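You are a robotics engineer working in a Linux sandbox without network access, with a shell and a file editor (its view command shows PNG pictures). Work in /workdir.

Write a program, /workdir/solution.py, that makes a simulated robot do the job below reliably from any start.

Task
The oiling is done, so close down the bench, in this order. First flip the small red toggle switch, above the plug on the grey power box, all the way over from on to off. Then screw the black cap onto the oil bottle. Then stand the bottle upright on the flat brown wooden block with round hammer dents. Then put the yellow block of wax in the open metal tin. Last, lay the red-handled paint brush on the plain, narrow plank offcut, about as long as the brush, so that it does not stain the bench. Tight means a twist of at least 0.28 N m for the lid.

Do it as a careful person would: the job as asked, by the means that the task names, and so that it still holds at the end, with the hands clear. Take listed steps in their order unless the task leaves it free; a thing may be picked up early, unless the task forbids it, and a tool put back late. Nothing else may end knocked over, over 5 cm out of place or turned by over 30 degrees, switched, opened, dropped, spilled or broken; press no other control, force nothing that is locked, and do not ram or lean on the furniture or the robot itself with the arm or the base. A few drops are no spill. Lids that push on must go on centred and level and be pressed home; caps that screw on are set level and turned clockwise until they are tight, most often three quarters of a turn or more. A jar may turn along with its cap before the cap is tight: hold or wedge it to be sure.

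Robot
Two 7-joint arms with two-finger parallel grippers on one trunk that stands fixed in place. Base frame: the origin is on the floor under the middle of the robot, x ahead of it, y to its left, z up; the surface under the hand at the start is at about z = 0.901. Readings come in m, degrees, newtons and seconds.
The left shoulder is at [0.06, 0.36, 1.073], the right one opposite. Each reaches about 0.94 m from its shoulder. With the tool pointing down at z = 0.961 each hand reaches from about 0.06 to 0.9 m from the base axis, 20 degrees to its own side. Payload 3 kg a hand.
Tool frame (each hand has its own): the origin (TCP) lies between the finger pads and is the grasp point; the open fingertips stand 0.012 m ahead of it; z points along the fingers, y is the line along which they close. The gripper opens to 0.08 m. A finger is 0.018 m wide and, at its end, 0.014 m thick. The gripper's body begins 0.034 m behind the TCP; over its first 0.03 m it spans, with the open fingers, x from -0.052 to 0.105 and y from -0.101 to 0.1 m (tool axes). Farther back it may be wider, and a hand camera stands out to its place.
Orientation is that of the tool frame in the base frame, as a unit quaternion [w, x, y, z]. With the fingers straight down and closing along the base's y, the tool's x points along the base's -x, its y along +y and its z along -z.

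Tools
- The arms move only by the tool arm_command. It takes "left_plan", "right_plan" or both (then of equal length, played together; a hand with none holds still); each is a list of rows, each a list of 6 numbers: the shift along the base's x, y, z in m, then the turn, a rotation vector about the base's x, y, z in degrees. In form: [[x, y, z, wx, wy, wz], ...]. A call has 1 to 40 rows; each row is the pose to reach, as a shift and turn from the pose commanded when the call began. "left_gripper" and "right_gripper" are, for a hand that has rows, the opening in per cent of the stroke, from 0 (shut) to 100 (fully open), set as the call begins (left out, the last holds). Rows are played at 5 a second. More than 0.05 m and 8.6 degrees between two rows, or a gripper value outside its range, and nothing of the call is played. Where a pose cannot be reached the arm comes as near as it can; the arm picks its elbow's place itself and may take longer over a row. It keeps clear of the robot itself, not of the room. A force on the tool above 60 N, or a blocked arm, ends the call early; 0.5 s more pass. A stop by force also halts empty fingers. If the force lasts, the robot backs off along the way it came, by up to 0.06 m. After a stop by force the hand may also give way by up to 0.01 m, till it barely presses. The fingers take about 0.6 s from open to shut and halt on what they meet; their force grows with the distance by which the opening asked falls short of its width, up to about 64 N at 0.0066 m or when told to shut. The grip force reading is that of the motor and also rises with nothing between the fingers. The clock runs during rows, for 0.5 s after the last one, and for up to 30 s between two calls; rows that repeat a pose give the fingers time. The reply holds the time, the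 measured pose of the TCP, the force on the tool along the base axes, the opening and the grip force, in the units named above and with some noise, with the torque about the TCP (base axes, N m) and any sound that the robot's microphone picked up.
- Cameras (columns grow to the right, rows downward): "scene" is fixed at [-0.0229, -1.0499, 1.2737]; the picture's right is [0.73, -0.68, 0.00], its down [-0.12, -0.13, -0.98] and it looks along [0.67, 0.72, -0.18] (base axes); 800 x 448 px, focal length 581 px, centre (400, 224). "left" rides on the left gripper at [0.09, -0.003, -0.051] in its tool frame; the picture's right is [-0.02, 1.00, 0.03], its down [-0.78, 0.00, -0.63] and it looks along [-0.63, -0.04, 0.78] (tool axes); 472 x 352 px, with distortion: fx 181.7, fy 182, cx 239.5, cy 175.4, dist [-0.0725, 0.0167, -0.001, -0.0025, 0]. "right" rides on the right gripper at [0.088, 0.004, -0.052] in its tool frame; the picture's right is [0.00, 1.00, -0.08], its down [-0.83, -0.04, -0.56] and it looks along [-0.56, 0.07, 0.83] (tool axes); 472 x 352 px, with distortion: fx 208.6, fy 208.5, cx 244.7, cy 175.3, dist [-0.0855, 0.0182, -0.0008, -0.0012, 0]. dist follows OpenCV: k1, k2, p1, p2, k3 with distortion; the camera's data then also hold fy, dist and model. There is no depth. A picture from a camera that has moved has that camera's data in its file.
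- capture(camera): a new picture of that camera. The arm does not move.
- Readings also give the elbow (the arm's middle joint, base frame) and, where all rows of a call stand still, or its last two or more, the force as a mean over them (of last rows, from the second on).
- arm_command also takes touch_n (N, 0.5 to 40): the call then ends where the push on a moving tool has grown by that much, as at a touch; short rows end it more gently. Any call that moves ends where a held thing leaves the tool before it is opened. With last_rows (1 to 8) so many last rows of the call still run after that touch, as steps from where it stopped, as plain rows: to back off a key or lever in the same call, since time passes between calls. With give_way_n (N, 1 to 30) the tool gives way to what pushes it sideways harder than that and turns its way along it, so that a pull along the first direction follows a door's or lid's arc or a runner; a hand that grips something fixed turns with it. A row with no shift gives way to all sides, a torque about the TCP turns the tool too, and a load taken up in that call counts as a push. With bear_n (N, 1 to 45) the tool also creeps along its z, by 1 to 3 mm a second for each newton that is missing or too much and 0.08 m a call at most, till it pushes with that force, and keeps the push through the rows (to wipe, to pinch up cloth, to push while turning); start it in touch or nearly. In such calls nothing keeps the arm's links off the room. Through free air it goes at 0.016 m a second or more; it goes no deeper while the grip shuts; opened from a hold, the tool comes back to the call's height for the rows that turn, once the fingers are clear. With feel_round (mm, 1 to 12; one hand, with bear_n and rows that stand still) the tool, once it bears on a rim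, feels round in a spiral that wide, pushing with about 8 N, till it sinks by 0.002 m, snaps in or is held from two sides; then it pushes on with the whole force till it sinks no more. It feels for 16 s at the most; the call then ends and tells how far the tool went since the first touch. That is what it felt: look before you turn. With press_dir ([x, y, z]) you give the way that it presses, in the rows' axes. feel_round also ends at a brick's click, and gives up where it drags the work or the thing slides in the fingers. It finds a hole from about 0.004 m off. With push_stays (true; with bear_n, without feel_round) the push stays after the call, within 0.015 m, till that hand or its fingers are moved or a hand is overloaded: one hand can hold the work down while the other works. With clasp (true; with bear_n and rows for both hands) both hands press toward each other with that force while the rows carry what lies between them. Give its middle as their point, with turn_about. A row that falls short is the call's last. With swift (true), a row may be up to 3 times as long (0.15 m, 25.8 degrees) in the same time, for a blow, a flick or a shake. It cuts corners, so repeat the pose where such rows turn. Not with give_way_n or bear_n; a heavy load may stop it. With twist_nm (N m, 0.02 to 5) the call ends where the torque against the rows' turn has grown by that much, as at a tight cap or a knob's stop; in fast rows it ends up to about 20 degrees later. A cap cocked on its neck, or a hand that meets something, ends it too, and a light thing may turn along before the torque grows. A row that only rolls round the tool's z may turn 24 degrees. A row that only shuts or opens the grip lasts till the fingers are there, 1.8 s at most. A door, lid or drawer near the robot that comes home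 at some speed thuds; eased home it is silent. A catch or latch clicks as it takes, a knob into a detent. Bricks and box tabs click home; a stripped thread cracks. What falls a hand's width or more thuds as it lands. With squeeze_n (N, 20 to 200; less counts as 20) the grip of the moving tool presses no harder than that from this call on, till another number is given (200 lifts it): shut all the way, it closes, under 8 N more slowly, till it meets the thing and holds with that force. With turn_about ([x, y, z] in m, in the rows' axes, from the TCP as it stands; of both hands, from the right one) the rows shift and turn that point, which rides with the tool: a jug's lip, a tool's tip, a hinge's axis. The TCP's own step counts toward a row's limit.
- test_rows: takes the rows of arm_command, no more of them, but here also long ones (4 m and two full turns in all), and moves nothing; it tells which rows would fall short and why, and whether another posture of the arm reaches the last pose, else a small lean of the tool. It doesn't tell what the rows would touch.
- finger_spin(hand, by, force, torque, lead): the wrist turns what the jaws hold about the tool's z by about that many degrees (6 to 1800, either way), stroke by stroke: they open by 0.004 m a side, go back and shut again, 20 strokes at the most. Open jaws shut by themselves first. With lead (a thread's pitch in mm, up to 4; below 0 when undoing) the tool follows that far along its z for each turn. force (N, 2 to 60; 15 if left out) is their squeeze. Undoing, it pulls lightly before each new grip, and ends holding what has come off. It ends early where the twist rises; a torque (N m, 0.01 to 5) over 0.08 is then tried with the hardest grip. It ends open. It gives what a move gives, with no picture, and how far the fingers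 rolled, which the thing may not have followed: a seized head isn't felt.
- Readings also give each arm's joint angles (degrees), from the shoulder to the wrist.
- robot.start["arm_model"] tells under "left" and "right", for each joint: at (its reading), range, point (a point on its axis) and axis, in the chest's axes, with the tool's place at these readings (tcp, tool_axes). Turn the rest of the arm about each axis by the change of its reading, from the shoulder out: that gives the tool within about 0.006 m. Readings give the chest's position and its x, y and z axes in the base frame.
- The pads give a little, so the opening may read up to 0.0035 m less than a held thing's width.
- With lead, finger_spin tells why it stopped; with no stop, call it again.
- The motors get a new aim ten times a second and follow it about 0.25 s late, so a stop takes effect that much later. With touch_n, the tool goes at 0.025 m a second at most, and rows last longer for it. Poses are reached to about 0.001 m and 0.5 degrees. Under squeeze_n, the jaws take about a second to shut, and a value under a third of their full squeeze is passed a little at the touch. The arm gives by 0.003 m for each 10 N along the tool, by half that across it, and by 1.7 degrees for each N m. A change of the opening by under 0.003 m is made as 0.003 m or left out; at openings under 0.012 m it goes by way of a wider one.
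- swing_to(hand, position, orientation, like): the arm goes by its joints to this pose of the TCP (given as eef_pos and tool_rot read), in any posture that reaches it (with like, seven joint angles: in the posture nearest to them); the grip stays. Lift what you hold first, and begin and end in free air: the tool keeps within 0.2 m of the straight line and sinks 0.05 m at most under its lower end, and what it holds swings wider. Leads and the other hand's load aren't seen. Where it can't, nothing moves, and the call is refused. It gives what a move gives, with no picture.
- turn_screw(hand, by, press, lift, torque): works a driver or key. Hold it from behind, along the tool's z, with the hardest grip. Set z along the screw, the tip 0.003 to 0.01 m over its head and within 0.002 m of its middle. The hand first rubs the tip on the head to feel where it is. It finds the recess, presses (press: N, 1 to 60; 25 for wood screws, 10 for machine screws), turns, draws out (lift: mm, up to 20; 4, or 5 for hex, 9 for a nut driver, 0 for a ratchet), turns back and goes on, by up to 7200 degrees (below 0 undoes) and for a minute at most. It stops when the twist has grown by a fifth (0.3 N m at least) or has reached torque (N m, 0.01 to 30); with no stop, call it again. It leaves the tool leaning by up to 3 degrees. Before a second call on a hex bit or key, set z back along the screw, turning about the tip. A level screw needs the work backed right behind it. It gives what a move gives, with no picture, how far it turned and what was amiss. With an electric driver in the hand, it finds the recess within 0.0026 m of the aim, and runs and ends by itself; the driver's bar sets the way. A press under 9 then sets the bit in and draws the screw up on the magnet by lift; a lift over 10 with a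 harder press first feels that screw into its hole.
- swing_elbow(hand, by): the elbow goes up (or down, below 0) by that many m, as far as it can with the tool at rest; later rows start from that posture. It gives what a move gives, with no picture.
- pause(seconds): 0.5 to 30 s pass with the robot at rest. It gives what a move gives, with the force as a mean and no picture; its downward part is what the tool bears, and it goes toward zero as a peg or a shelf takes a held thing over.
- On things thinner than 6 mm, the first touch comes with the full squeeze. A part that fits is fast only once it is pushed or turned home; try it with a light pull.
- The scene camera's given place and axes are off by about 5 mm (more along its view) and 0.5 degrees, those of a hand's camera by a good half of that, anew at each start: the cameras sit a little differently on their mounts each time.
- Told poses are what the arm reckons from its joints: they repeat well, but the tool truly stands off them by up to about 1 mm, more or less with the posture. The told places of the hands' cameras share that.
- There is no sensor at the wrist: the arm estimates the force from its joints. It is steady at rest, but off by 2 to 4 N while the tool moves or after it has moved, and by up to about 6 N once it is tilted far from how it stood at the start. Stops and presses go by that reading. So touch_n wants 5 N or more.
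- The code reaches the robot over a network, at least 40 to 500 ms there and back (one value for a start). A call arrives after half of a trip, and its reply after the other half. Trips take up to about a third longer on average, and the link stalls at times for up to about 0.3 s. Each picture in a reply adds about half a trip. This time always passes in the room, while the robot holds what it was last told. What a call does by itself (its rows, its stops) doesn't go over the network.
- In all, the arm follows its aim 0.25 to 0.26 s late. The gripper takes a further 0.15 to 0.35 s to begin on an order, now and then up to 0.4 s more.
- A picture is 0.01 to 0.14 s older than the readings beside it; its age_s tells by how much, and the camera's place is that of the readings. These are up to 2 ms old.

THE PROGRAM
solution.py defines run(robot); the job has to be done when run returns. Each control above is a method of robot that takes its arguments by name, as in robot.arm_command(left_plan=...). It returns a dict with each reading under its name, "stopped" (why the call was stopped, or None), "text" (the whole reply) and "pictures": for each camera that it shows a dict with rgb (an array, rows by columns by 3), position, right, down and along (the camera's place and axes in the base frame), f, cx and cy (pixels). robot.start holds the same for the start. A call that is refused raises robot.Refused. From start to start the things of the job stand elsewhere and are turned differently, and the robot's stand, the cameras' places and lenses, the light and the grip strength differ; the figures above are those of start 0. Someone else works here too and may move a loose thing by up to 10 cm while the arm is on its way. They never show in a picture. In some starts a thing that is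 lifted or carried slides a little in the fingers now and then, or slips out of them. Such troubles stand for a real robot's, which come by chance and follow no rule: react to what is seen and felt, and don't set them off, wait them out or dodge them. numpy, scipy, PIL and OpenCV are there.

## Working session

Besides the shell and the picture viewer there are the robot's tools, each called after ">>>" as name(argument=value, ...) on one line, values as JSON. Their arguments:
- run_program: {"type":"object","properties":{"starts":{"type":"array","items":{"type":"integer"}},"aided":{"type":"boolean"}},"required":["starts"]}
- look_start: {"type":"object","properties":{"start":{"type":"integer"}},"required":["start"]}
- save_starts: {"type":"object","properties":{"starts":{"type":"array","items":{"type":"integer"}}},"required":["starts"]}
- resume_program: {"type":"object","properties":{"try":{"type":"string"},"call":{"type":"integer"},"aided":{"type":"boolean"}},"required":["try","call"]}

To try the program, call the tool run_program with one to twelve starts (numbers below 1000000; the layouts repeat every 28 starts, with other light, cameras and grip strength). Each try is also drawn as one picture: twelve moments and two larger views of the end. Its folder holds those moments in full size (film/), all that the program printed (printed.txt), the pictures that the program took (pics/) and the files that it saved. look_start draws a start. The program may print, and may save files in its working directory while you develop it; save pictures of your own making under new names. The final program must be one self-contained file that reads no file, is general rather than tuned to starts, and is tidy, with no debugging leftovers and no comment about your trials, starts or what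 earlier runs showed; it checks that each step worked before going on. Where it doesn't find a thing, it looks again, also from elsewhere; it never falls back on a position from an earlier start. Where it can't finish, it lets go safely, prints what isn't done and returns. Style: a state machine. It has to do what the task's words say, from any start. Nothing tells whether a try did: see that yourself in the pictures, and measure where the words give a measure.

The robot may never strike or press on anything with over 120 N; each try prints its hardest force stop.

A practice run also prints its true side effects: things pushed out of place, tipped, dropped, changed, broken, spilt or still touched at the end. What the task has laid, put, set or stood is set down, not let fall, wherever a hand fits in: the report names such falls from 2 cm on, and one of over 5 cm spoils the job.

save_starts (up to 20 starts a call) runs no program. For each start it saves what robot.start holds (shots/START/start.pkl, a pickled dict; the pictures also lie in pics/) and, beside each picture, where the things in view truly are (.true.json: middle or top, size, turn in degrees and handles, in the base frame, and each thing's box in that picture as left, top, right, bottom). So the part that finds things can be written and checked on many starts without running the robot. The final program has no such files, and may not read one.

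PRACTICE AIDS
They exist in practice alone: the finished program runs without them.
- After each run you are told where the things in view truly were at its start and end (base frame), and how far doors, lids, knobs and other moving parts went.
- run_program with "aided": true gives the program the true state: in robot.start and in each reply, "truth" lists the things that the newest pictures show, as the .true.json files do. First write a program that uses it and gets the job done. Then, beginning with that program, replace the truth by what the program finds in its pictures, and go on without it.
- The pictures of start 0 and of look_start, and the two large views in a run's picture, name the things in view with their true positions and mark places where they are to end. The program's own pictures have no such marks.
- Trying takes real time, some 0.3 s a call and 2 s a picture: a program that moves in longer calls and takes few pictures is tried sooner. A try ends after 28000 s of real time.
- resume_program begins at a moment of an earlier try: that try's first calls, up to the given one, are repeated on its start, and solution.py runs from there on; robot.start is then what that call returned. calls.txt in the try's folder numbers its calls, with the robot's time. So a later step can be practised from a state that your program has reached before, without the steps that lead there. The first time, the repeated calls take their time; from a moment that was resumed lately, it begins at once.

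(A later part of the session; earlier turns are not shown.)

```bash
cd /workdir && cat src/90_job.py
```

```text
# ----------------------------------------------------------------------------------- the job

LEVER_ON = rot([0, LEVER_THROW, 0])
SWIPE = -0.046 * LEVER_ON[:, 2]
TIGHT = 0.28                # N m, as the task asks
FIRM = 0.75                 # N m, enough for that with a dragging thread too
WRIST_GIVE = 1.7            # degrees for each N m: the holding wrist serves as a spring scale
TWIST_DOUBT = 0.12          # N m, by which that scale may be off
PITCH = 0.0028
STROKE, CREEP = 100, 40     # turn of the cap in one go, and at the most degree by degree
HANG = 0.055                # how high the bottle is lifted for the second hand to hold it


class State(Enum):
    SURVEY = auto()
    SWITCH_OFF = auto()
    SEAT_CAP = auto()
    TIGHTEN_CAP = auto()
    STAND_BOTTLE = auto()
    STOW_WAX = auto()
    LAY_BRUSH = auto()
    RECOVER = auto()
    WITHDRAW = auto()
    END = auto()


STEPS = {State.SWITCH_OFF: "flip the switch to off",
         State.SEAT_CAP: "put the cap on the bottle",
         State.TIGHTEN_CAP: "screw the cap tight",
         State.STAND_BOTTLE: "stand the bottle on the block",
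         State.STOW_WAX: "put the wax in the tin",
         State.LAY_BRUSH: "lay the brush on the offcut"}
ATTEMPTS = 6


class Job:
    """The state machine: each state has a method of its name, which returns the next state."""

    def __init__(self, robot):
        readings = dict(robot.start)
        left, right = self.hands = [Hand(robot, readings, side) for side in ("left", "right")]
        left.other, right.other = right, left
        self.bench = Bench(robot, self.hands)
        self.handling = Handling(self.bench)
        self.todo = list(STEPS)
        self.setbacks = 0

    def run(self):
        state = State.SURVEY
        while state is not State.END:
            try:
                state = getattr(self, state.name.lower())()
            except (Setback, self.bench.robot.Refused) as trouble:
                print(f"{state.name}: {trouble}")
                state = self.after_setback()
        print("Not done: " + "; ".join(STEPS[step] for step in self.todo) if self.todo else "All done.")

    def after_setback(self):
        """Each step gets its attempts, and after them so does getting the hands clear."""
        self.setbacks += 1
        if self.setbacks < ATTEMPTS and self.todo:
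            return State.RECOVER
        return State.WITHDRAW if self.setbacks < 2 * ATTEMPTS else State.END

    def next_step(self):
        return self.todo[0] if self.todo else State.WITHDRAW

    def step_done(self):
        self.todo.pop(0)
        self.setbacks = 0
        return self.next_step()

    def survey(self):
        names = {"power box", "beam", "charger"} - set(self.bench.things)
        for step, errand in ((State.SEAT_CAP, CAP), (State.STAND_BOTTLE, BOTTLE),
                             (State.STOW_WAX, WAX), (State.LAY_BRUSH, BRUSH)):
            if step in self.todo:
                names |= {errand.thing, errand.goal}
        shapes = SHAPES if State.SEAT_CAP in self.todo else {**SHAPES, "bottle": CAPPED_BOTTLE}
        self.bench.survey({name: shape for name, shape in shapes.items() if name in names})
        return self.next_step()

    def switch_off(self):
        """Swipe across the lever's tip, so that the fingers run out freely when it snaps over."""
        reach = self.handling.home_in("power box", self.switch_reaches)
        hand, box = reach.hand, self.bench.things["power box"]
        if hand.feel(reach.position):
            hand.shift(0.004 * unit(reach.lead))
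        hand.shift(box.axes @ SWIPE, step=0.002, touch_n=40)
        hand.check(hand.move(at_height(reach.hover[0], hand.pose[0][2] + 0.002), step=0.015))
        hand.check(hand.move(*reach.hover))
        views = [self.bench.snap(hand)]
        if refine(replace(box, shape=SWITCHED_OFF), views).score <= refine(box, views).score:
            raise Setback("the switch is still on")
        return self.step_done()

    def switch_reaches(self):
        """A fingertip just over the outer end of the lever, with room for the swipe.

        The shut fingers are the broader tool, but one finger of the open hand reaches further."""
        bench, options = self.bench, []
        box, solids = bench.things["power box"], bench.solids()
        edge = box.point(LEVER_HEIGHT * UP + LEVER_ON @ [0.007 - LEVER_LENGTH, 0, 0.011])
        fingers = ((0, 0, 0), (FULL_OPENING, FULL_OPENING / 2 + 0.007, 0.5))
        for hand, (opening, offset, cost) in itertools.product(self.hands, fingers):
            reaches = []
            for aside, tilt in itertools.product(range(-36, 37, 12), (48, 58, 68, 78)):
                axes, tip = tool_axes(box.yaw + aside, tilt), [0.009, -np.copysign(offset, aside), FINGERTIP]
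                reaches.append(Reach(edge - axes @ tip, axes, box.axes @ [-0.048, 0, 0.014],
                                     cost + abs(aside) / 20 + abs(tilt - 68) / 20))
            for reach in hand.feasible(reaches, solids, bench.clutter, opening):
                end, _ = hand.model.inverse(reach.position + box.axes @ SWIPE, reach.axes, reach.posture, 20)
                if hand.clearance(end, solids + bench.clutter, opening)[0] > ARM_MARGIN:
                    options.append(reach)
        return cheapest_first(options)

    def seat_cap(self):
        handling = self.handling
        handling.pick_up(CAP)
        if self.cap_is_upside_down(handling.carrier):
            handling.turn_over(CAP)
            handling.pick_up(CAP)
        hand, seat = handling.carrier, handling.carry(CAP).position[2]
        over_neck, slide = self.sight_neck(hand)
        self.tap_onto_neck(hand, at_height(over_neck, seat + slide))
        if slide:
            hand.grip(2 * CAP_RADIUS + CAP.slack)
            hand.move(at_height(hand.pose[0], seat))
        hand.grip(0, squeeze_n=BOTTLE.squeeze)
        turned = 0
        while turned < 290:
            turned += self.stroke(hand)
        self.lift_by_cap(hand)
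        return self.step_done()

    def cap_is_upside_down(self, hand):
        """Its hollow looks far darker than its wall; its top does not."""
        view, cap = self.bench.snap(hand), hand.held
        near = heading((view.position - cap.position) @ cap.axes)
        wall = [CAP_RADIUS * towards(near + angle) + CAP_HEIGHT / 2 * UP for angle in range(-40, 41, 5)]
        top, side = (np.median(view.sample(view.rgb, view.project(cap.point(points))))
                     for points in (ring(0.006, CAP_HEIGHT), wall))
        return top < 0.3 * side

    def lift_by_cap(self, hand):
        """The thread has caught if the bottle comes up with the cap."""
        standing = replace(self.bench.things["bottle"], position=at_height(hand.pose[0], self.bench.height))
        hanging = replace(standing, position=standing.position + HANG * UP)
        capped = replace(standing, shape=CAPPED_BOTTLE)
        cap, hand.load = hand.load, Load("bottle", capped, hand.load.grasp.between(capped, hand.pose))
        hand.check(hand.shift(HANG * UP, step=0.015))
        views = [self.bench.snap(hand)]
        if refine(standing, views).score > refine(hanging, views).score:
            hand.load = cap
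            raise Setback("the cap's thread has not caught")
        self.bench.things["bottle"] = capped
        del self.bench.things["cap"]

    def sight_neck(self, hand):
        """Where the tool has the cap over the neck, and how far the cap has slid down.

        The neck is seen from opposite sides, so that the errors of the two looks cancel."""
        first = self.bench.things["bottle"].position
        clockwise = hand.room_to_turn(True) > hand.room_to_turn(False)
        hand.check(hand.turn(min(hand.room_to_turn(clockwise), 170) * (1 if clockwise else -1)))
        views, cap = [self.bench.snap(hand)], hand.held
        if not self.bench.locate("bottle", views):
            raise Setback("the bottle is not under the cap")
        second = self.bench.things["bottle"].position
        if norm(first - second) > 0.009:
            raise Setback("the bottle has moved")
        slide = (cap.position - refine(cap, views, shifts=(2,)).position)[2]
        return (first + second) / 2 + hand.pose[0] - cap.position, slide * (slide > 0.003)

    @staticmethod
    def tap_onto_neck(hand, seat):
        """Let the cap down, each time at the likeliest spot not yet tried, until it slips on."""
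        spots = seat + lattice(*[np.linspace(-0.005, 0.005, 26)] * 2, [0])
        chances, axes = np.exp(-(norm(spots - seat) / 0.002) ** 2), tool_axes(heading(-hand.pose[1][:, 0]))
        for _ in range(50):
            spot = spots[chances.argmax()]
            above = seat[2] + BOTTLE_HEIGHT - CAP_SEAT + 0.0055
            hand.play([(at_height(point, above), axes) for point in (hand.pose[0], spot)])
            hand.feel(spot, beyond=0.004)
            if hand.pose[0][2] < seat[2] + 0.005:
                return
            chances *= 1 - 0.95 * np.exp(-(norm((spots - hand.pose[0])[:, :2]) / 0.0008) ** 2)
        raise Setback("the cap does not go on the neck")

    def stroke(self, hand):
        """Turn the cap, pressing the bottle on the bench, and grip anew; returns the angle turned."""
        angle = max(min(STROKE, hand.room_to_turn(True)), 0)
        rows = [[0, 0, -PRESS_DEPTH, 0, 0, -float(a)] for a in np.linspace(0, angle, 14)]
        hand.command(rows[:1] + rows + [[0, 0, -PITCH * angle / 360, 0, 0, -angle]])
        self.regrip(hand, STROKE)
        return angle

    @staticmethod
    def regrip(hand, angle):
        hand.grip(2 * CAP_RADIUS + CAP.slack)
        hand.turn(-min(angle, hand.room_to_turn(False)))
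        hand.grip(0, squeeze_n=BOTTLE.squeeze)
        hand.check_load()

    def tighten_cap(self):
        if not self.handling.carrier:
            self.handling.pick_up(replace(BOTTLE, grasps=partial(bottle_grasps, tilts=(0,))))
        hand = self.handling.carrier
        holder, reach = hand.other, self.bring_second_hand(hand)
        try:
            holder.check(holder.move(reach.position, step=0.015))
            holder.grip(0, squeeze_n=BOTTLE.squeeze)
            if abs(holder.opening - 2 * BOTTLE_RADIUS) > 0.008:
                raise Setback("the second hand did not get hold of the bottle")
            self.twist_home(hand)
        finally:
            holder.grip(FULL_OPENING)
            holder.move(*reach.hover)
        return self.step_done()

    def twist_home(self, hand):
        """Turn the cap till it resists, then bit by bit till it is firm or the pads slip on it."""
        relaxed = hand.other.pose[1]
        for _ in range(8):
            if hand.room_to_turn(True) < CREEP + 30:
                self.regrip(hand, STROKE)
            if not hand.turn(min(60, hand.room_to_turn(True) - CREEP), 2, twist_nm=TIGHT)["stopped"]:
                continue
            for _ in range(CREEP):
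                hand.check(hand.turn(1))
                twist = -rotvec(hand.other.pose[1] @ relaxed.T)[2] / WRIST_GIVE
                if twist > FIRM:
                    break
            if twist > TIGHT + TWIST_DOUBT:
                hand.turn(-1.5 * WRIST_GIVE * twist)
                return
        raise Setback("the cap does not get tight")

    def bring_second_hand(self, hand):
        """Take the other hand beside the hanging bottle, bringing the bottle nearer if need be."""
        holder, bench = hand.other, self.bench
        for price in (2.5, 2.5, 2.5, 3, 4, np.inf):
            body, reaches = hand.held.point(0.082 * UP), []
            for aside, tilt in itertools.product(range(-45, 46, 15), (70, 80)):
                yaw = heading(body - holder.model.shoulder) + aside
                reaches.append(Reach(body - 0.004 * towards(yaw), tool_axes(yaw, tilt),
                                     0.01 * UP - 0.06 * towards(yaw), (80 - tilt) / 10))
            reaches = holder.feasible(reaches, bench.solids(), bench.clutter, FULL_OPENING)
            reach = self.handling.try_travel([reach for reach in reaches if reach.cost < price])
            if reach:
                return reach
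            position, axes = hand.pose
            nearer = position + 0.015 * UP + 0.06 * unit(at_height(MIDWAY - position, 0))
            self.handling.travel([Reach(nearer, axes, np.zeros(3), 0, hand, hand.joints, hand.opening)])
        raise Setback("the second hand does not get to the bottle")

    def stand_bottle(self):
        return self.deliver(BOTTLE)

    def stow_wax(self):
        return self.deliver(WAX)

    def lay_brush(self):
        return self.deliver(BRUSH)

    def deliver(self, errand):
        handling = self.handling
        hand = handling.carrier
        if hand and not handling.drops(hand, errand, hand.load.grasp):
            handling.put_back(hand)
        if not handling.carrier:
            if errand is WAX and self.has_arrived(errand):
                return self.step_done()
            handling.pick_up(errand)
        hand = handling.carrier
        handling.set_down(errand)
        hand.rise(0.05)
        handling.inspect(hand, errand.thing)
        if not self.has_arrived(errand):
            raise Setback(f"the {errand.thing} is not in its place")
        return self.step_done()

    def has_arrived(self, errand):
        thing, goal = self.bench.things[errand.thing], self.bench.things[errand.goal]
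        askew = errand is BRUSH and abs(wrap(thing.yaw - goal.yaw, 180)) > 8
        return norm((thing.position - goal.position)[:2]) < 0.018 and not askew

    def recover(self):
        self.clear_hands()
        return State.SURVEY

    def withdraw(self):
        self.clear_hands()
        return State.END

    def clear_hands(self):
        if self.handling.carrier:
            self.handling.carrier.rise(0.05)
            self.handling.put_back(self.handling.carrier)
        hemmed_in = [hand for hand in self.hands if not self.handling.park(hand)]
        if not all(map(self.handling.park, hemmed_in)):
            raise Setback("an arm has no free way out")


def run(robot):
    Job(robot).run()
```

```bash
cd /workdir && cat src/60_hand.py src/70_bench.py
```

```text
# ------------------------------------------------------------------------------------ motion

TOUCH = 7.0
ARM_MARGIN = 0.008


@dataclass(eq=False)
class Grasp:
    """The tool's pose in a thing's own frame, and the thing's width between the pads."""
    position: np.ndarray
    axes: np.ndarray
    width: float
    cost: float = 0.0

    def tool_pose(self, thing):
        return thing.point(self.position), thing.axes @ self.axes

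    def between(self, thing, pose):
        """The grasp with which a tool at this pose holds the thing."""
        return replace(self, position=(pose[0] - thing.position) @ thing.axes, axes=thing.axes.T @ pose[1])


@dataclass(eq=False)
class Load:
    """A thing in a hand, and where it was taken from."""
    name: str
    origin: Thing
    grasp: Grasp


@dataclass(eq=False)
class Reach:
    """A pose to work at; `lead` points from there to where the straight approach begins."""
    position: np.ndarray
    axes: np.ndarray
    lead: np.ndarray
    cost: float = 0.0
    hand: "Hand" = None
    posture: np.ndarray = None
    opening: float = None

    @property
    def hover(self):
        return self.position + self.lead, self.axes


def cheapest_first(options):
    return sorted(options, key=lambda option: option.cost)


class Hand:
    """One arm with its gripper and camera: plain moves, and planned ways round obstacles."""

    def __init__(self, robot, readings, side):
        self.robot, self.readings, self.side = robot, readings, side
        self.model = ArmModel(robot.start, side)
        self.other = None
        self.load = None
        self.caution = {}       # after a knock, ways are followed by touch
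        self.mount = np.zeros(6)

    @property
    def pose(self):
        return tool_pose(self.readings, self.side)

    @property
    def joints(self):
        return np.array(self.readings[self.side + "_joint angles"])

    @property
    def opening(self):
        return self.readings[self.side + "_opening"]

    @property
    def twist(self):
        return self.readings[self.side + "_moment"][2]

    @property
    def held(self):
        """The load where it is now."""
        position, axes = self.pose
        axes = axes @ self.load.grasp.axes.T
        return replace(self.load.origin, position=position - axes @ self.load.grasp.position, axes=axes)

    def call(self, control, **arguments):
        reply = getattr(self.robot, control)(**arguments)
        self.readings.update(reply)
        return reply

    def rows(self, poses):
        position, axes = self.pose
        return [np.r_[p - position, rotvec(r @ axes.T)].tolist() for p, r in poses]

    def command(self, rows, opening=None, **options):
        if opening is not None:
            options[self.side + "_gripper"] = float(np.clip(100 * opening / FULL_OPENING, 0, 100))
        return self.call("arm_command", **{self.side + "_plan": rows}, **options)

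    def play(self, poses, opening=None, **options):
        """Go through the poses, in calls that each turn less than half a turn."""
        while True:
            rows = list(itertools.takewhile(lambda row: norm(row[3:]) < 170, self.rows(poses[:40])))
            reply = self.command(rows, opening, **options)
            poses = poses[len(rows):]
            if reply["stopped"] or not poses:
                return reply

    def move(self, position, axes=None, step=0.03, opening=None, **options):
        end = position, self.pose[1] if axes is None else axes
        return self.play(line(self.pose, end, step), opening, **options)

    def shift(self, offset, **options):
        return self.move(self.pose[0] + offset, **options)

    def grip(self, opening, **options):
        return self.command([[0.0] * 6], opening, **options)

    def feel(self, position, beyond=0.0):
        """Move gently to a position and `beyond` it; returns whether a touch ended the move."""
        start, axes = self.pose
        way = unit(position - start)
        near = position - way * min(0.008, norm(position - start)), axes
        poses = line(self.pose, near, 0.01) + line(near, (position + way * beyond, axes), 0.002)
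        touched = bool(self.play(poses, touch_n=TOUCH)["stopped"])
        self.check_load()
        return touched

    def spheres(self, opening):
        """The gripper and its load as spheres in the tool frame."""
        spheres = [self.model.body, self.model.finger_spheres(opening)]
        if self.load:
            grasp = self.load.grasp
            points = self.load.origin.shape.outline[::5, :3]
            points = (np.vstack([points, points * [1, 1, 0]]) - grasp.position) @ grasp.axes
            spheres.append(np.column_stack([points, np.full(len(points), 0.003)]))
        return np.vstack(spheres)

    def hull(self):
        spheres = np.vstack([self.model.body, self.model.finger_spheres(self.opening)])
        centres, radii = self.model.hull(self.joints, spheres)
        return centres[0], radii

    def clearance(self, joints, solids, opening):
        return least_gaps(*self.model.hull(joints, self.spheres(opening)), solids)

    def arm_clearance(self, joints, solids):
        return least_gaps(*self.model.hull(joints, np.zeros((0, 4))), solids)

    def roomy(self, reaches, solids, clutter, opening):
        """The reaches with room for the gripper all along their approach, dearer where it is tight.

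        The fingers may enter the clutter."""
        fingers, body = self.model.finger_spheres(opening), self.model.body
        kept, gaps = np.arange(len(reaches)), np.ones((2, len(reaches)))
        positions, axes, leads = (np.array([getattr(reach, key) for reach in reaches])
                                  for key in ("position", "axes", "lead"))
        near = [solid for solid in solids if solid.distance(positions).min() < 0.25]
        for share in (0, 0.2, 0.5, 1):
            origins = (positions + share * leads)[kept, None]
            for row, spheres, obstacles in zip(gaps, (fingers, body), (near, near + clutter)):
                centres = origins + spheres[:, :3] @ axes[kept].mT
                row[kept] = np.minimum(row[kept], least_gaps(centres, spheres[:, 3], obstacles))
            kept = np.flatnonzero((gaps[0] > 0.0005) & (gaps[1] > 0.003))
        costs = 2 * ramp(gaps[0], 0.006, 0) ** 2 + 4 * ramp(gaps[1], 0.015, 0) ** 2
        return [replace(reaches[i], cost=reaches[i].cost + costs[i]) for i in kept]

    def shortlist(self, reaches):
        """The cheapest reaches within the arm's span that differ clearly in the tool's turn."""
        options, chosen, now = [], [], self.pose[1]
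        for reach in reaches:
            stretch = self.model.wrist_reach(*reach.hover) - EASY_WRIST_REACH
            if stretch < 0.02:
                effort = ramp(stretch, -0.02, 0.02) + 0.03 * np.sqrt(norm(rotvec(reach.axes @ now.T)))
                options.append(replace(reach, cost=reach.cost + effort))
        for option in cheapest_first(options):
            if len(chosen) < 24 and all(np.linalg.norm(option.axes - other.axes) > 0.3 for other in chosen):
                chosen.append(option)
        return chosen

    def feasible(self, reaches, solids, clutter, opening):
        """The best of the reaches that this hand can make, fully costed."""
        model, reaches = self.model, self.shortlist(self.roomy(reaches, solids, clutter, opening))
        index, postures = model.postures([reach.hover for reach in reaches])
        if not len(index):
            return []
        positions, axes, costs = (np.array([getattr(reaches[i], key) for i in index])
                                  for key in ("position", "axes", "cost"))
        working, miss = model.inverse(positions, axes, postures, 20)
        arm_gaps = self.arm_clearance(working, solids + clutter)
        costs = (costs + np.maximum(model.strain(postures), model.strain(working))
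                 + 4 * ramp(arm_gaps, 0.05, 0) ** 2)
        best = {index[k]: replace(reaches[index[k]], cost=costs[k], hand=self, posture=postures[k],
                                  opening=opening)
                for k in np.argsort(-costs) if miss[k] < 5e-4 and arm_gaps[k] > ARM_MARGIN}
        return cheapest_first(best.values())

    def gap_to_other(self, joints):
        centres, radii = self.model.hull(joints, self.model.body[self.model.body[:, 3] > 0.004])
        others, other_radii = self.other.hull()
        squares = (centres ** 2).sum(-1)[..., None] + (others ** 2).sum(-1) - 2 * centres @ others.T
        return (np.sqrt(np.abs(squares)) - radii[:, None] - other_radii).min(axis=(1, 2))

    def is_free(self, joints, solids, opening, margin=0.02):
        """Whether a way keeps the margin from each obstacle, or near its ends what they have."""
        centres, radii = self.model.hull(joints, self.spheres(opening))
        gaps = np.array([self.gap_to_other(joints) - 0.01]
                        + [least_gaps(centres, radii, [solid]) for solid in solids])
        travelled = np.r_[0, np.cumsum(norm(np.diff(self.model.forward(joints)[0], axis=0)))]
        allowed = np.minimum(gaps[:, :1] + 0.2 * np.maximum(travelled - 0.08, 0),
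                             gaps[:, -1:] + 0.2 * np.maximum(travelled[-1] - travelled - 0.08, 0))
        return bool(np.all(gaps >= np.minimum(margin, allowed - 0.001 - 0.3 * np.maximum(allowed, 0))))

    def way_by_rows(self, reach, solids, heights):
        """The lowest free way up, across and down from whose end the reach can be made."""
        start, goal, opening, model = self.pose, reach.hover, reach.opening, self.model
        approach = line(goal, (reach.position, reach.axes))
        for long_way, height in itertools.product((False, True), heights):
            over = [model.drawn_in(at_height(p, height), r) if height > p[2] + 0.005 else (p, r)
                    for p, r in (start, goal)]
            across = line(*over, long_way=long_way)
            if max(model.wrist_reach(*pose) for pose in over) < EASY_WRIST_REACH + 0.002:
                across = [model.drawn_in(*pose) for pose in across]
            corners = [start, over[0], *across, goal]
            poses = [pose for a, b in zip(corners, corners[1:])
                     if norm(a[0] - b[0]) + np.abs(a[1] - b[1]).max() > 1e-5
                     for pose in line(a, b, 0.045, 8.3)] or [goal]
            joints = model.follow(self.joints, poses + approach)
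            if (joints is not None and self.arm_clearance(joints[-1], solids)[0] > ARM_MARGIN
                    and self.is_free(np.vstack([self.joints, joints[:len(poses)]]), solids, opening)):
                return [("rows", poses)]
        return None

    def way_by_swing(self, reach, solids, heights):
        """Up, by the joints into the posture that the reach needs, and down."""
        start, goal, opening, model = self.pose, reach.hover, reach.opening, self.model
        for height in heights:
            over = [model.drawn_in(at_height(p, max(height, p[2])), r) for p, r in (start, goal)]
            rise = model.follow(self.joints, line(start, over[0]))
            fall = model.follow(reach.posture, line(goal, over[1]))
            if rise is None or fall is None:
                continue
            swing = np.linspace(rise[-1], fall[-1], 30)
            joints = np.vstack([self.joints, rise, swing, fall[::-1], reach.posture])
            if self.clearance(swing, solids, opening).min() > 0.05 and self.is_free(joints, solids, opening):
                return [("rows", line(start, over[0])), ("swing", (*over[1], fall[-1])),
                        ("rows", line(over[1], goal))]
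        return None

    def go(self, way, opening=None):
        """Follow a way and end it with the elbow up; returns whether the hand got there."""
        for kind, leg in way:
            if kind == "rows":
                self.check(self.play(leg, opening, **self.caution))
            elif not self.swing(*leg):
                return False
        if abs(self.joints[1]) > 5 and abs(self.joints[2]) > 30:
            with suppress(self.robot.Refused):
                self.call("swing_elbow", hand=self.side, by=0.3)
        (position, axes), (goal, goal_axes) = self.pose, way[-1][1][-1]
        return norm(goal - position) < 0.006 and norm(rotvec(goal_axes @ axes.T)) < 3

    def swing(self, position, axes, posture):
        """Go by the joints; returns whether the robot agreed to."""
        orientation = Rotation.from_matrix(axes).as_quat(scalar_first=True)
        try:
            self.check(self.call("swing_to", hand=self.side, position=position.tolist(),
                                 orientation=orientation.tolist(), like=posture.tolist()))
        except self.robot.Refused:
            return False
        return True

    def check_load(self):
        if "left the tool" in (self.readings.get("stopped") or ""):
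            self.call("pause", seconds=1)
        if self.load and self.opening < self.load.grasp.width / 3:
            name, self.load = self.load.name, None
            raise Setback(f"the {name} slipped out of the fingers")

    def check(self, reply):
        """Make sure that a move ran to its end and that the load is still there."""
        self.check_load()
        if reply["stopped"]:
            self.caution = {"touch_n": 3 * TOUCH}
            raise Setback(f"the {self.side} arm was stopped: {reply['stopped']}")

    def rise(self, height):
        """Go straight up, then inwards as far as the arm's reach demands."""
        position, axes = self.pose
        self.check(self.move(*self.model.drawn_in(position + height * UP, axes)))

    def room_to_turn(self, clockwise):
        """How far the wrist can still turn the downward tool, as seen from above."""
        rising = (self.model.forward(self.joints)[3][0, 6, 2] < 0) == clockwise
        return self.model.high[6] - self.joints[6] if rising else self.joints[6] - self.model.low[6]

    def turn(self, angle, step=20.0, opening=None, **options):
        """Turn about the vertical, clockwise as seen from above."""
        angles = np.linspace(0, -angle, int(np.ceil(max(abs(angle) / step, 1))) + 1)[1:]
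        return self.command([[0, 0, 0, 0, 0, float(a)] for a in angles], opening, **options)


# --------------------------------------------------------------------------------- the bench

CLUTTER_HEIGHT = 0.027      # pegs, chips and tools that lie about and are not looked for
MIDWAY = np.array([0.42, 0.0, 0.0])     # where both hands work at ease
LANDMARKS = ("power box", "beam", "bottle", "charger", "tin")
SUPPORTS = ("block", "offcut", "charger")

# Viewpoints of both hands: x, sideways shift, z, yaw, tilt.
SURVEYS = (((0.38, 0, 1.28, 0, -12), (0.50, 0.09, 1.25, -55, 0), (0.52, 0, 1.27, 0, -15),
            (0.50, -0.09, 1.25, 55, 0), (0.61, 0, 1.25, 0, 15)),
           ((0.48, -0.2, 1.26, -35, 15), (0.36, -0.22, 1.25, -20, -15), (0.45, 0, 1.27, 0, 25),
            (0.38, 0.2, 1.25, 20, -15), (0.50, 0.18, 1.26, 25, 15)))


class Bench:
    """What is known of the bench: its height and where the things are."""

    def __init__(self, robot, hands):
        self.robot, self.hands = robot, hands
        self.middle = np.clip(np.mean([hand.pose[0][1] for hand in hands]), -0.25, 0.25)
        self.height = None
        self.first_views = []
        self.things = {}
        self.handled = set()

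    def solids(self, *without):
        without += tuple(hand.load.name for hand in self.hands if hand.load)
        return [solid for name, thing in self.things.items() if name not in without
                for solid in thing.solids()]

    @property
    def clutter(self):
        return [Solid((self.height + CLUTTER_HEIGHT) * UP, (3.0,))]

    def bare_spots(self, room):
        """Spots between two things, and so surely on the bench, with that much room; handiest first."""
        spots = [at_height(a.position + share * (b.position - a.position), self.height)
                 for a, b in itertools.combinations(self.things.values(), 2) for share in (0.3, 0.5, 0.7)]
        spots = [spot for spot in spots if min(solid.distance(spot) for solid in self.solids()) > room]
        return sorted(spots, key=lambda spot: norm(spot - MIDWAY))

    def snap(self, hand):
        picture = self.robot.capture(camera=hand.side)["pictures"][hand.side]
        spheres, radii = map(np.concatenate, zip(*(each.hull() for each in self.hands)))
        return View(picture, hand.mount, spheres, radii)

    def sweep(self, viewpoints):
        """Lead both cameras over the bench, side by side."""
        views = []
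        for x, shift, z, yaw, tilt in viewpoints:
            plans = {}
            for hand in self.hands:
                position = np.array([x, self.middle + shift - 0.2 * hand.model.mirror, z])
                goal = hand.model.drawn_in(position, tool_axes(yaw, tilt))
                plans[hand.side + "_plan"] = hand.rows(line(hand.pose, goal))
            count = max(map(len, plans.values())) + 1
            self.hands[0].call("arm_command", **{key: rows + rows[-1:] * (count - len(rows))
                                                 for key, rows in plans.items()})
            views += [self.snap(hand) for hand in self.hands]
        return views

    def survey(self, shapes):
        """Find the given things anywhere on the bench, from further viewpoints if need be."""
        centre = np.array([0.65, self.middle, 0])
        views, missing = [self.snap(hand) for hand in self.hands], dict(shapes)
        for name in missing:
            self.things.pop(name, None)
        for viewpoints in SURVEYS:
            views += self.sweep(viewpoints)
            if self.height is None:
                mounts = [hand.mount for hand in self.hands]
                self.height = calibrate(views, mounts, Grid(centre, 0.55, 0.002))
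                self.first_views = list(views)
            for name, shape in list(missing.items()):
                areas = [(at_height(centre, self.height), 0.62)]
                if name in self.handled:
                    areas += [(self.things[support].solids()[0].top, 0.12)
                              for support in SUPPORTS if support in self.things]
                fits = [fit for form, area in itertools.product((shape, *shape.tumbled), areas)
                        for fit in search(form, views, *area, self.screens(name))]
                if self.accept(name, fits, views):
                    del missing[name]
            if not missing:
                return
        raise Setback("not found: " + ", ".join(missing))

    def screens(self, name):
        """The tall solids, which may hide the named thing."""
        return self.solids(name, *(other for other in self.things if other not in LANDMARKS))

    def locate(self, name, views):
        """Update a thing from close views; that it has been moved is believed of three or more."""
        known, screens = self.things[name], self.screens(name)
        fits = [refine(known, views + (self.first_views if name == "power box" else []), screens)]
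        fits += [fit for fit in search(known.shape, views, known.position, 0.13, screens)
                 if fit.score > fits[0].score + 0.05]
        best = max(fits, key=lambda fit: fit.score)
        if np.any([view.shows(best.outline) for view in views], axis=0).mean() < 0.55:
            fits = []
        if len(views) < 3 and norm(best.position - known.position) > 0.012:
            fits = []
        return self.accept(name, fits, views)

    def accept(self, name, fits, views):
        """Take the best of the fits as the thing's place, if it is good enough."""
        fits = [fit for fit in fits if fit.score > fit.shape.least]
        if name == "wax" and self.wax_in_tin(views):
            fits = [Thing(SHAPES[name], self.things["tin"].point(TIN_FLOOR * UP), np.eye(3))]
        if fits:
            best = self.things[name] = max(fits, key=lambda fit: fit.score)
            if len(best.shape.scales) > 1:
                best.shape = replace(best.shape, scales=(best.scale,))
        return bool(fits)

    def wax_in_tin(self, views):
        """In there it shows no outline, only its colour through the tin's mouth."""
        if "tin" not in self.things or "wax" not in self.handled:
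            return False
        mouth = self.things["tin"].point(np.vstack([ring(r, TIN_HEIGHT) for r in (0.012, 0.022, 0.03)]))
        return any(np.mean(view.sample(view.colours["yellow"] * view.clear, view.project(mouth))
                           * in_sight(mouth, view.position, self.screens("tin"))) > 0.12 for view in views)
```

```bash
cd /workdir && cat src/10_geometry.py src/20_arm.py src/30_views.py
```

```text
"""Close down the bench: switch off, cap the oil bottle, put bottle, wax and brush away.

The things are found by fitting their outlines to several pictures of the hand cameras, every
move is checked against a model of the arms and of what stands on the bench, and the job is a
state machine (class Job) whose states each verify their result before handing over.
Lengths are in metres and angles in degrees, in the base frame unless said otherwise.
"""
import itertools
from contextlib import suppress
from dataclasses import dataclass, replace
from enum import Enum, auto
from functools import partial

import cv2
import numpy as np
from scipy.optimize import least_squares
from scipy.spatial.transform import Rotation

# ---------------------------------------------------------------------------------- geometry

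UP = np.array([0.0, 0.0, 1.0])
FINGERS_DOWN = np.diag([-1.0, 1.0, -1.0])


def rot(vector):
    return Rotation.from_rotvec(vector, degrees=True).as_matrix()


def rotvec(matrix):
    return Rotation.from_matrix(matrix).as_rotvec(degrees=True)


def norm(vectors):
    return np.linalg.norm(vectors, axis=-1)


def unit(vectors):
    return vectors / np.maximum(norm(vectors), 1e-12)[..., None]


def wrap(angle, period=360.0):
    return (angle + period / 2) % period - period / 2


def heading(vector):
    return float(np.degrees(np.arctan2(vector[1], vector[0])))


def towards(angle):
    return np.array([np.cos(np.radians(angle)), np.sin(np.radians(angle)), 0.0])


def at_height(point, z):
    return np.array([point[0], point[1], z])


def tool_axes(yaw, tilt=0.0, roll=0.0):
    """Fingers down, the camera facing `yaw`; `tilt` swings the fingertips that way."""
    return rot(yaw * UP) @ rot([0, -tilt, 0]) @ rot([roll, 0, 0]) @ FINGERS_DOWN


def line(start, end, step=0.04, turn=8.0, long_way=False):
    """Poses from `start` (left out) to `end`; the turn about the vertical can go either way."""
    (p0, r0), (p1, r1) = start, end
    _, _, z, w = Rotation.from_matrix(r1 @ r0.T).as_quat()
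    yaw = wrap(2 * np.degrees(np.arctan2(z, w)))
    lean = rotvec(rot(-yaw * UP) @ r1 @ r0.T)
    if long_way:
        yaw -= np.copysign(360, yaw)
    count = int(np.ceil(max(norm(p1 - p0) / step, np.hypot(yaw, norm(lean)) / turn, 1)))
    return [(p0 + t * (p1 - p0), rot(t * yaw * UP) @ rot(t * lean) @ r0)
            for t in np.arange(1, count + 1) / count]


@dataclass
class Solid:
    """An upright box, or without a yaw a cylinder or tube: `half` then holds its radii."""
    top: np.ndarray
    half: tuple
    yaw: float = None
    depth: float = 1.0

    def distance(self, points):
        offset = points - self.top
        if self.yaw is None:
            radius = norm(offset[..., :2])
            gaps = [np.max([radius - self.half[0], *(bore - radius for bore in self.half[1:])], axis=0)]
        else:
            gaps = [np.abs(offset @ towards(self.yaw + 90 * i)) - self.half[i] for i in (0, 1)]
        gaps = np.stack(gaps + [np.maximum(offset[..., 2], -self.depth - offset[..., 2])], axis=-1)
        return norm(np.maximum(gaps, 0)) + np.minimum(gaps.max(axis=-1), 0)


def least_gaps(centres, radii, solids):
    """For each set of spheres in a stack, its least gap to the solids."""
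    gaps = [(solid.distance(centres) - radii).min(axis=1) for solid in solids]
    return np.min([np.ones(len(centres)), *gaps], axis=0)


class Setback(Exception):
    """A step did not work out; the state machine decides what to try next."""


# --------------------------------------------------------------------------------- arm model

FULL_OPENING = 0.08
FINGERTIP = 0.012
WRIST_BEHIND, WRIST_ASIDE = 0.207, 0.088
EASY_WRIST_REACH = 0.695


def tool_pose(readings, side):
    axes = Rotation.from_quat(readings[side + "_tool_rot"], scalar_first=True)
    return np.array(readings[side + "_eef_pos"]), axes.as_matrix()


class ArmModel:
    """Kinematics and a hull of spheres for one arm; the methods work on stacks of postures."""

    def __init__(self, start, side):
        model = start["arm_model"][side]
        chest, origin = np.array(start["chest axes"]).T, np.array(start["chest position"])
        self.mirror = 1 if side == "right" else -1
        self.zero = np.array(model["at"])
        self.low, self.high = np.array(model["range"]).T + [[4], [-4]]
        self.points = np.array(model["point"]) @ chest.T + origin
        self.axes = unit(np.array(model["axis"]) @ chest.T)
        self.tcp = chest @ model["tcp"] + origin
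        self.tool = Rotation.from_matrix(chest @ np.array(model["tool_axes"]).T).as_matrix()
        self.cross = np.array([np.cross(np.eye(3), axis) for axis in self.axes])
        self.shoulder = self.points[0]
        picture, (tcp, tool) = start["pictures"][side], tool_pose(start, side)
        self.lens = tool.T @ (picture["position"] - tcp)
        self.body = self._body_spheres(tool.T @ picture["along"])

    def _body_spheres(self, view_axis):
        """Rows of x, y, z, radius in the tool frame: palm, wrist, camera and the box opposite."""
        spheres = [(x, y, -0.037, 0.003) for x in (-0.015, 0.015)
                   for y in np.linspace(-0.09, 0.09, 13)]
        spheres += [(0, y, -0.058, 0.023) for y in np.linspace(-0.08, 0.08, 9)]
        spheres += [(0, y, z, 0.029) for y in np.linspace(-0.075, 0.075, 5) for z in (-0.085, -0.12)]
        spheres += [(0, 0, z, 0.047) for z in (-0.135, -0.17, -0.207, -0.245)]
        spheres += [(-0.047, y, z, 0.005) for y in (-0.014, 0.014) for z in (-0.048, -0.076)]
        across = np.cross(view_axis, [0, 1, 0])
        for depth, u, y in itertools.product((0.007, 0.024), (-0.008, 0.008), (-0.008, 0.008)):
            spheres.append((*(self.lens - depth * view_axis + u * across + [0, y, 0]), 0.006))
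        spheres.append((0.055, 0, -0.08, 0.01))
        return np.array(spheres)

    @staticmethod
    def finger_spheres(opening):
        profile = ((0.005, 0.007), (0.009, 0.007), (0.009, -0.006), (0.015, -0.016), (0.021, -0.026))
        return np.array([(x, side * (opening / 2 + y), z, 0.005)
                         for side in (-1, 1) for x in (-0.005, 0.005) for y, z in profile])

    def forward(self, joints):
        """TCP, tool axes, joint points and joint axes."""
        turns = np.radians(np.atleast_2d(joints) - self.zero)[..., None, None]
        steps = (np.eye(3) + np.sin(turns) * self.cross
                 + (1 - np.cos(turns)) * (self.cross @ self.cross))
        axes, shift = np.tile(np.eye(3), (len(turns), 1, 1)), np.zeros((len(turns), 3))
        points, directions = [], []
        for j in range(7):
            points.append(axes @ self.points[j] + shift)
            directions.append(axes @ self.axes[j])
            axes = axes @ steps[:, j]
            shift = points[j] - axes @ self.points[j]
        return (axes @ self.tcp + shift, axes @ self.tool,
                np.stack(points, axis=1), np.stack(directions, axis=1))

    def inverse(self, position, axes, joints, rounds):
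        """Damped least squares from `joints`; returns the postures and what they still miss."""
        joints = np.array(np.atleast_2d(joints), float)
        low, high = np.minimum(self.low, joints), np.maximum(self.high, joints)
        for _ in range(rounds):
            tcp, tool, points, directions = self.forward(joints)
            error = np.hstack([position - tcp, np.radians(rotvec(axes @ tool.mT)) / 4])[..., None]
            miss = norm(error[..., 0])
            if miss.max() < 2e-4:
                break
            jacobian = np.concatenate([np.cross(directions, tcp[:, None] - points),
                                       directions / 4], axis=2)
            pull = (jacobian @ error)[..., 0]
            jacobian[((joints <= low) & (pull < 0)) | ((joints >= high) & (pull > 0))] = 0
            damping = (2e-5 + 0.01 * miss + 0.3 * miss ** 2)[:, None, None] * np.eye(6)
            change = jacobian @ np.linalg.solve(jacobian.mT @ jacobian + damping, error)
            joints = np.clip(joints + np.degrees(change[..., 0]), low, high)
        return joints, miss

    def postures(self, poses):
        """Elbow-up postures for the poses: the index of its pose and the joints, for each."""
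        index, seeds = [], []
        for i, (position, axes) in enumerate(poses):
            if self.wrist_reach(position, axes) < EASY_WRIST_REACH + 0.025:
                facing = heading(position - self.shoulder) * self.mirror
                for spin in (-135, 40):
                    index.append(i)
                    seeds.append([facing, 20, 0, 90, 0, 65, spin])
        if not index:
            return np.zeros(0, int), np.zeros((0, 7))
        joints, miss = self.inverse(np.array([poses[i][0] for i in index]),
                                    np.array([poses[i][1] for i in index]), seeds, 45)
        return np.array(index)[miss < 5e-4], joints[miss < 5e-4]

    def follow(self, joints, poses):
        """The postures that the arm passes through along the poses, or None if it falls short."""
        passed = []
        for position, axes in poses:
            after, miss = self.inverse(position, axes, joints, 14)
            if miss[0] > 1e-3 or np.abs(after[0] - joints).max() > 35:
                return None
            joints = after[0]
            passed.append(joints)
        return np.array(passed)

    def wrist_reach(self, position, axes):
        """The least distance of the wrist from the shoulder with the tool at this pose."""
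        flange = axes.T @ (position - self.shoulder) - [0, 0, WRIST_BEHIND]
        return float(np.hypot(flange[2], norm(flange[:2]) - WRIST_ASIDE))

    def drawn_in(self, position, axes):
        """The pose, shifted level towards the shoulder until it is in easy reach."""
        inward = unit(at_height(self.shoulder - position, 0))
        for _ in range(6):
            position = position + inward * max(self.wrist_reach(position, axes) - EASY_WRIST_REACH, 0)
        return position, axes

    def strain(self, joints):
        """A cost that grows as joints come near their limits or the elbow straightens."""
        room = np.minimum(joints - self.low, self.high - joints)
        room[:, 3] = np.minimum(room[:, 3], joints[:, 3] - 27)
        return (np.maximum(1 - room / 22, 0) ** 2).sum(axis=1)

    def hull(self, joints, tool_spheres):
        """Centres (postures by spheres by 3) and radii of the given tool spheres and the arm."""
        tcp, tool, points, directions = self.forward(joints)
        elbow, wrist, bar = points[:, 3], points[:, 4], self.mirror * directions[:, 5]
        forearm = -self.mirror * directions[:, 4]
        links = [(self.shoulder + t * (points[:, 2] - self.shoulder), 0.062) for t in (0.5, 0.75)]
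        links += [(elbow + t * directions[:, 3], 0.057) for t in (-0.06, 0, 0.06)]
        links += [(wrist + t * forearm, 0.057) for t in (0.32, 0.27, 0.22)]
        links += [(wrist + t * bar, 0.05) for t in (0, 0.04, 0.08)]
        links += [(wrist + t * forearm + s * bar, r) for t, s, r in
                  ((0.17, 0.04, 0.045), (0.12, 0.08, 0.035), (0.07, 0.09, 0.035))]
        links.append(((wrist + tcp - WRIST_BEHIND * tool[:, :, 2]) / 2, 0.05))
        centres = np.concatenate([tcp[:, None] + tool_spheres[:, :3] @ tool.mT,
                                  np.stack([centre for centre, _ in links], axis=1)], axis=1)
        return centres, np.r_[tool_spheres[:, 3], [radius for _, radius in links]]


# ---------------------------------------------------------------------------------- pictures

NOMINAL_BENCH = 0.901


@dataclass
class Grid:
    """A square raster on a level plane: columns run along x, rows along y."""
    centre: np.ndarray
    reach: float
    cell: float

    @property
    def size(self):
        return (2 * int(self.reach / self.cell) + 1,) * 2

    def point(self, pixels, z):
        flat = self.centre[:2] + (np.asarray(pixels, float) - self.size[0] // 2) * self.cell
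        return np.concatenate([flat, np.full(flat.shape[:-1] + (1,), z)], axis=-1)


def ramp(values, low, high):
    return np.clip((values - low) / (high - low), 0, 1)


def edge_field(tone):
    """Steps and thin dark lines, whatever their contrast, as vectors of the doubled angle."""
    dx, dy = (cv2.Sobel(tone, -1, i, 1 - i, scale=1 / 8) for i in (1, 0))
    mix = np.full((1, 3), 1 / 3)
    xx, xy, yy, grey = (cv2.transform(image, mix) for image in (dx * dx, dx * dy, dy * dy, tone))
    contrast = cv2.dilate(xx + yy, np.ones((3, 3))) + 0.1 ** 2
    hxx, hxy, hyy = (cv2.Sobel(grey, -1, i, 2 - i, scale=1 / 4) for i in (2, 1, 0))
    valley = (hxx + hyy > 0) / np.sqrt((hxx - hyy) ** 2 + 4 * hxy ** 2 + 4 * (xx + yy) + 0.25 ** 2)
    return cv2.merge([(xx - yy) / contrast, 2 * xy / contrast,
                      (hxx - hyy) * valley, 2 * hxy * valley])


def colour_masks(rgb):
    red, green, blue = cv2.split(cv2.GaussianBlur(rgb, (0, 0), 0.7))
    total = red + green + blue + 25
    return {"red": ramp((red - green - np.maximum(green - blue, 0)) / total, 0.08, 0.22),
            "yellow": ramp((green - blue - 0.5 * np.abs(red - green)) / total, 0.07, 0.135),
            "green": ramp((green - np.maximum(red, blue)) / total, 0.0, 0.04),
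            "grey": ramp((red - blue) / total, 0.13, 0.06),
            "wood": ramp((red - blue) / total, 0.02, 0.07),
            "dark": ramp(total, 230, 130)}


class View:
    """A hand camera's picture, free of lens distortion, with the robot's own parts masked.

    `mount` is the shift and turn by which the camera sits off its told place; all views of
    one camera share it.
    """
    SIZE = (520, 380)

    def __init__(self, picture, mount, spheres, radii):
        self.mount = mount
        self.told_position = np.array(picture["position"])
        self.told_axes = np.array([picture[key] for key in ("right", "down", "along")]).T
        self.focal = picture["f"]
        lens = np.array([[self.focal, 0, picture["cx"]], [0, picture["fy"], picture["cy"]], [0, 0, 1]])
        self.matrix = np.array([[self.focal, 0, self.SIZE[0] / 2],
                                [0, self.focal, self.SIZE[1] / 2], [0, 0, 1]])
        maps = cv2.initUndistortRectifyMap(lens, np.array(picture["dist"]), None, self.matrix,
                                           self.SIZE, cv2.CV_32FC1)
        raw = np.asarray(picture["rgb"], np.float32)
        self.rgb = cv2.remap(raw, *maps, cv2.INTER_CUBIC, borderMode=cv2.BORDER_REPLICATE).clip(0)
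        self.tone = cv2.GaussianBlur(np.sqrt(self.rgb + 8), (0, 0), 0.7)
        self.field, self.colours = edge_field(self.tone), colour_masks(self.rgb)
        self.clear = cv2.remap(np.ones(raw.shape[:2], np.float32), *maps, cv2.INTER_NEAREST)
        self.apply_mount()
        self._mask(spheres, radii)

    def apply_mount(self):
        self.position = self.told_position + self.told_axes @ self.mount[:3]
        self.axes = self.told_axes @ rot(self.mount[3:])

    def _mask(self, spheres, radii):
        pixels = np.stack(np.meshgrid(*(np.arange(0, n, 4) + 1.5 for n in self.SIZE)), axis=-1)
        offsets, radii = spheres - self.position, radii + 0.002
        outside = norm(offsets) > radii + 0.03
        edge = np.sqrt(1 - (radii[outside] / norm(offsets[outside])) ** 2)
        free = (unit(self.rays(pixels)) @ unit(offsets[outside]).T < edge).all(axis=-1)
        self.clear *= cv2.resize(free.astype(np.float32), self.SIZE, interpolation=cv2.INTER_NEAREST)

    def hide(self, thing):
        """Mask what lies behind a thing, slice by slice along its length."""
        points = thing.outline[np.argsort(thing.shape.outline[:, 0])]
        pixels = self.project(points[(points - self.position) @ self.axes[:, 2] > 0.02]).astype(np.int32)
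        step = len(points) // 8
        for first in range(0, len(pixels), step):
            cv2.fillConvexPoly(self.clear, cv2.convexHull(pixels[first:first + 2 * step]), 0)

    def shows(self, points):
        return self.sample(self.clear, self.project(points)) > 0.99

    def project(self, points):
        seen = (points - self.position) @ self.axes @ self.matrix.T
        return np.where(seen[..., 2:] > 0.02, seen[..., :2] / np.maximum(seen[..., 2:], 0.02), -99)

    def rays(self, pixels):
        flat = (pixels - self.matrix[:2, 2]) / self.focal
        return flat @ self.axes[:, :2].T + self.axes[:, 2]

    def on_plane(self, pixels, z):
        rays = self.rays(pixels)
        return self.position + rays * (z - self.position[2]) / np.minimum(rays[..., 2:], -1e-3)

    @staticmethod
    def sample(image, pixels):
        spots = pixels.reshape(-1, pixels.shape[-2], 2).astype(np.float32)
        return cv2.remap(image, spots, None, cv2.INTER_LINEAR).reshape(pixels.shape[:-1]
                                                                       + image.shape[2:])

    def from_above(self, image, grid, z):
        """The image as it would be laid out on the level plane at height z."""
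        plane = np.column_stack([[grid.cell, 0, 0], [0, grid.cell, 0],
                                 grid.point([0, 0], z) - self.position])
        return cv2.warpPerspective(image, self.matrix @ self.axes.T @ plane, grid.size,
                                   flags=cv2.INTER_LINEAR | cv2.WARP_INVERSE_MAP)

    def clear_from_above(self, grid, z):
        """Where that plane is seen unmasked and not at too flat an angle."""
        columns, rows = np.meshgrid(*(np.arange(n, dtype=np.float32) - n / 2 for n in self.SIZE))
        down = -(columns * self.axes[2, 0] + rows * self.axes[2, 1] + self.focal * self.axes[2, 2])
        steep = down > 0.4 * np.sqrt(columns ** 2 + rows ** 2 + self.focal ** 2)
        return cv2.erode(self.from_above(self.clear * steep, grid, z), np.ones((5, 5)))


def matched_spots(views, grid):
    """Corners that two views both show near the bench top: view, pixel, other view, pixel."""
    half, slack = 7, 9
    flats = [view.from_above(view.tone.mean(axis=2), grid, NOMINAL_BENCH) for view in views]
    masks = [cv2.erode(view.clear_from_above(grid, NOMINAL_BENCH), np.ones((21, 21))) > 0.9
             for view in views]
    border = half + slack
    pairs = []
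    for i, flat in enumerate(flats):
        inner = np.zeros(flat.shape, np.uint8)
        inner[border:-border, border:-border] = masks[i][border:-border, border:-border]
        corners = cv2.goodFeaturesToTrack(flat, 350, 0.001, 8, mask=inner, blockSize=7)
        for x, y in [] if corners is None else corners[:, 0].astype(int):
            patch = flat[y - half:y + half + 1, x - half:x + half + 1]
            for j in (j for j in range(len(views)) if j != i and masks[j][y, x]):
                window = flats[j][y - border:y + border + 1, x - border:x + border + 1]
                fit = cv2.matchTemplate(window, patch, cv2.TM_CCOEFF_NORMED)
                _, best, _, (u, v) = cv2.minMaxLoc(fit)
                if best < 0.88 or min(u, v) == 0 or max(u, v) == 2 * slack:
                    continue
                near = fit[v - 1:v + 2, u - 1:u + 2].astype(float)
                slope = np.array([near[1, 2] - near[1, 0], near[2, 1] - near[0, 1]]) / 2
                skew = (near[0, 2] + near[2, 0] - near[0, 0] - near[2, 2]) / 4
                bend = np.array([[2 * best - near[1, 0] - near[1, 2], skew],
                                 [skew, 2 * best - near[0, 1] - near[2, 1]]])
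                if np.linalg.eigvalsh(bend)[0] > max(0.015, 1 - best):
                    there = np.array([x + u, y + v]) - slack + np.linalg.solve(bend, slope)
                    pairs.append((i, views[i].project(grid.point([x, y], NOMINAL_BENCH)),
                                  j, views[j].project(grid.point(there, NOMINAL_BENCH))))
    return pairs


def calibrate(views, mounts, grid):
    """Set the cameras' mounts so that the views agree; returns the height of the bench top."""
    pairs = matched_spots(views, grid)
    if len(pairs) < 30:
        raise Setback("the pictures show too little of the bench")
    first, first_pixels, second, second_pixels = map(np.array, zip(*pairs))
    owners, pixels = np.r_[first, second], np.r_[first_pixels, second_pixels]
    spread = np.r_[np.tile([0.003] * 3 + [0.3] * 3, len(mounts)), 0.01]

    def misfits(values, softness):
        for k, mount in enumerate(mounts):
            mount[:] = (values * spread)[6 * k:6 * k + 6]
        spots, slants = np.zeros((2, len(owners), 2))
        for i, view in enumerate(views):
            view.apply_mount()
            points = view.on_plane(pixels[owners == i], NOMINAL_BENCH + values[-1] * spread[-1])
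            spots[owners == i] = points[:, :2]
            slants[owners == i] = (points - view.position)[:, :2] / (view.position - points)[:, 2:]
        apart, parallax = np.subtract(*np.split(spots, 2)), unit(np.subtract(*np.split(slants, 2)))
        sideways = (apart[:, 0] * parallax[:, 1] - apart[:, 1] * parallax[:, 0]) / softness
        upward = (apart * parallax).sum(axis=1) / softness
        errors = np.r_[sideways, upward]
        return np.r_[errors / np.sqrt(1 + errors ** 2), values * 0.0007 / softness]

    values = np.zeros(len(spread))
    for softness in (0.006, 0.003, 0.0015):
        values = least_squares(misfits, values, args=(softness,), max_nfev=25).x
    misfits(values, 1)
    return NOMINAL_BENCH + values[-1] * spread[-1]
```

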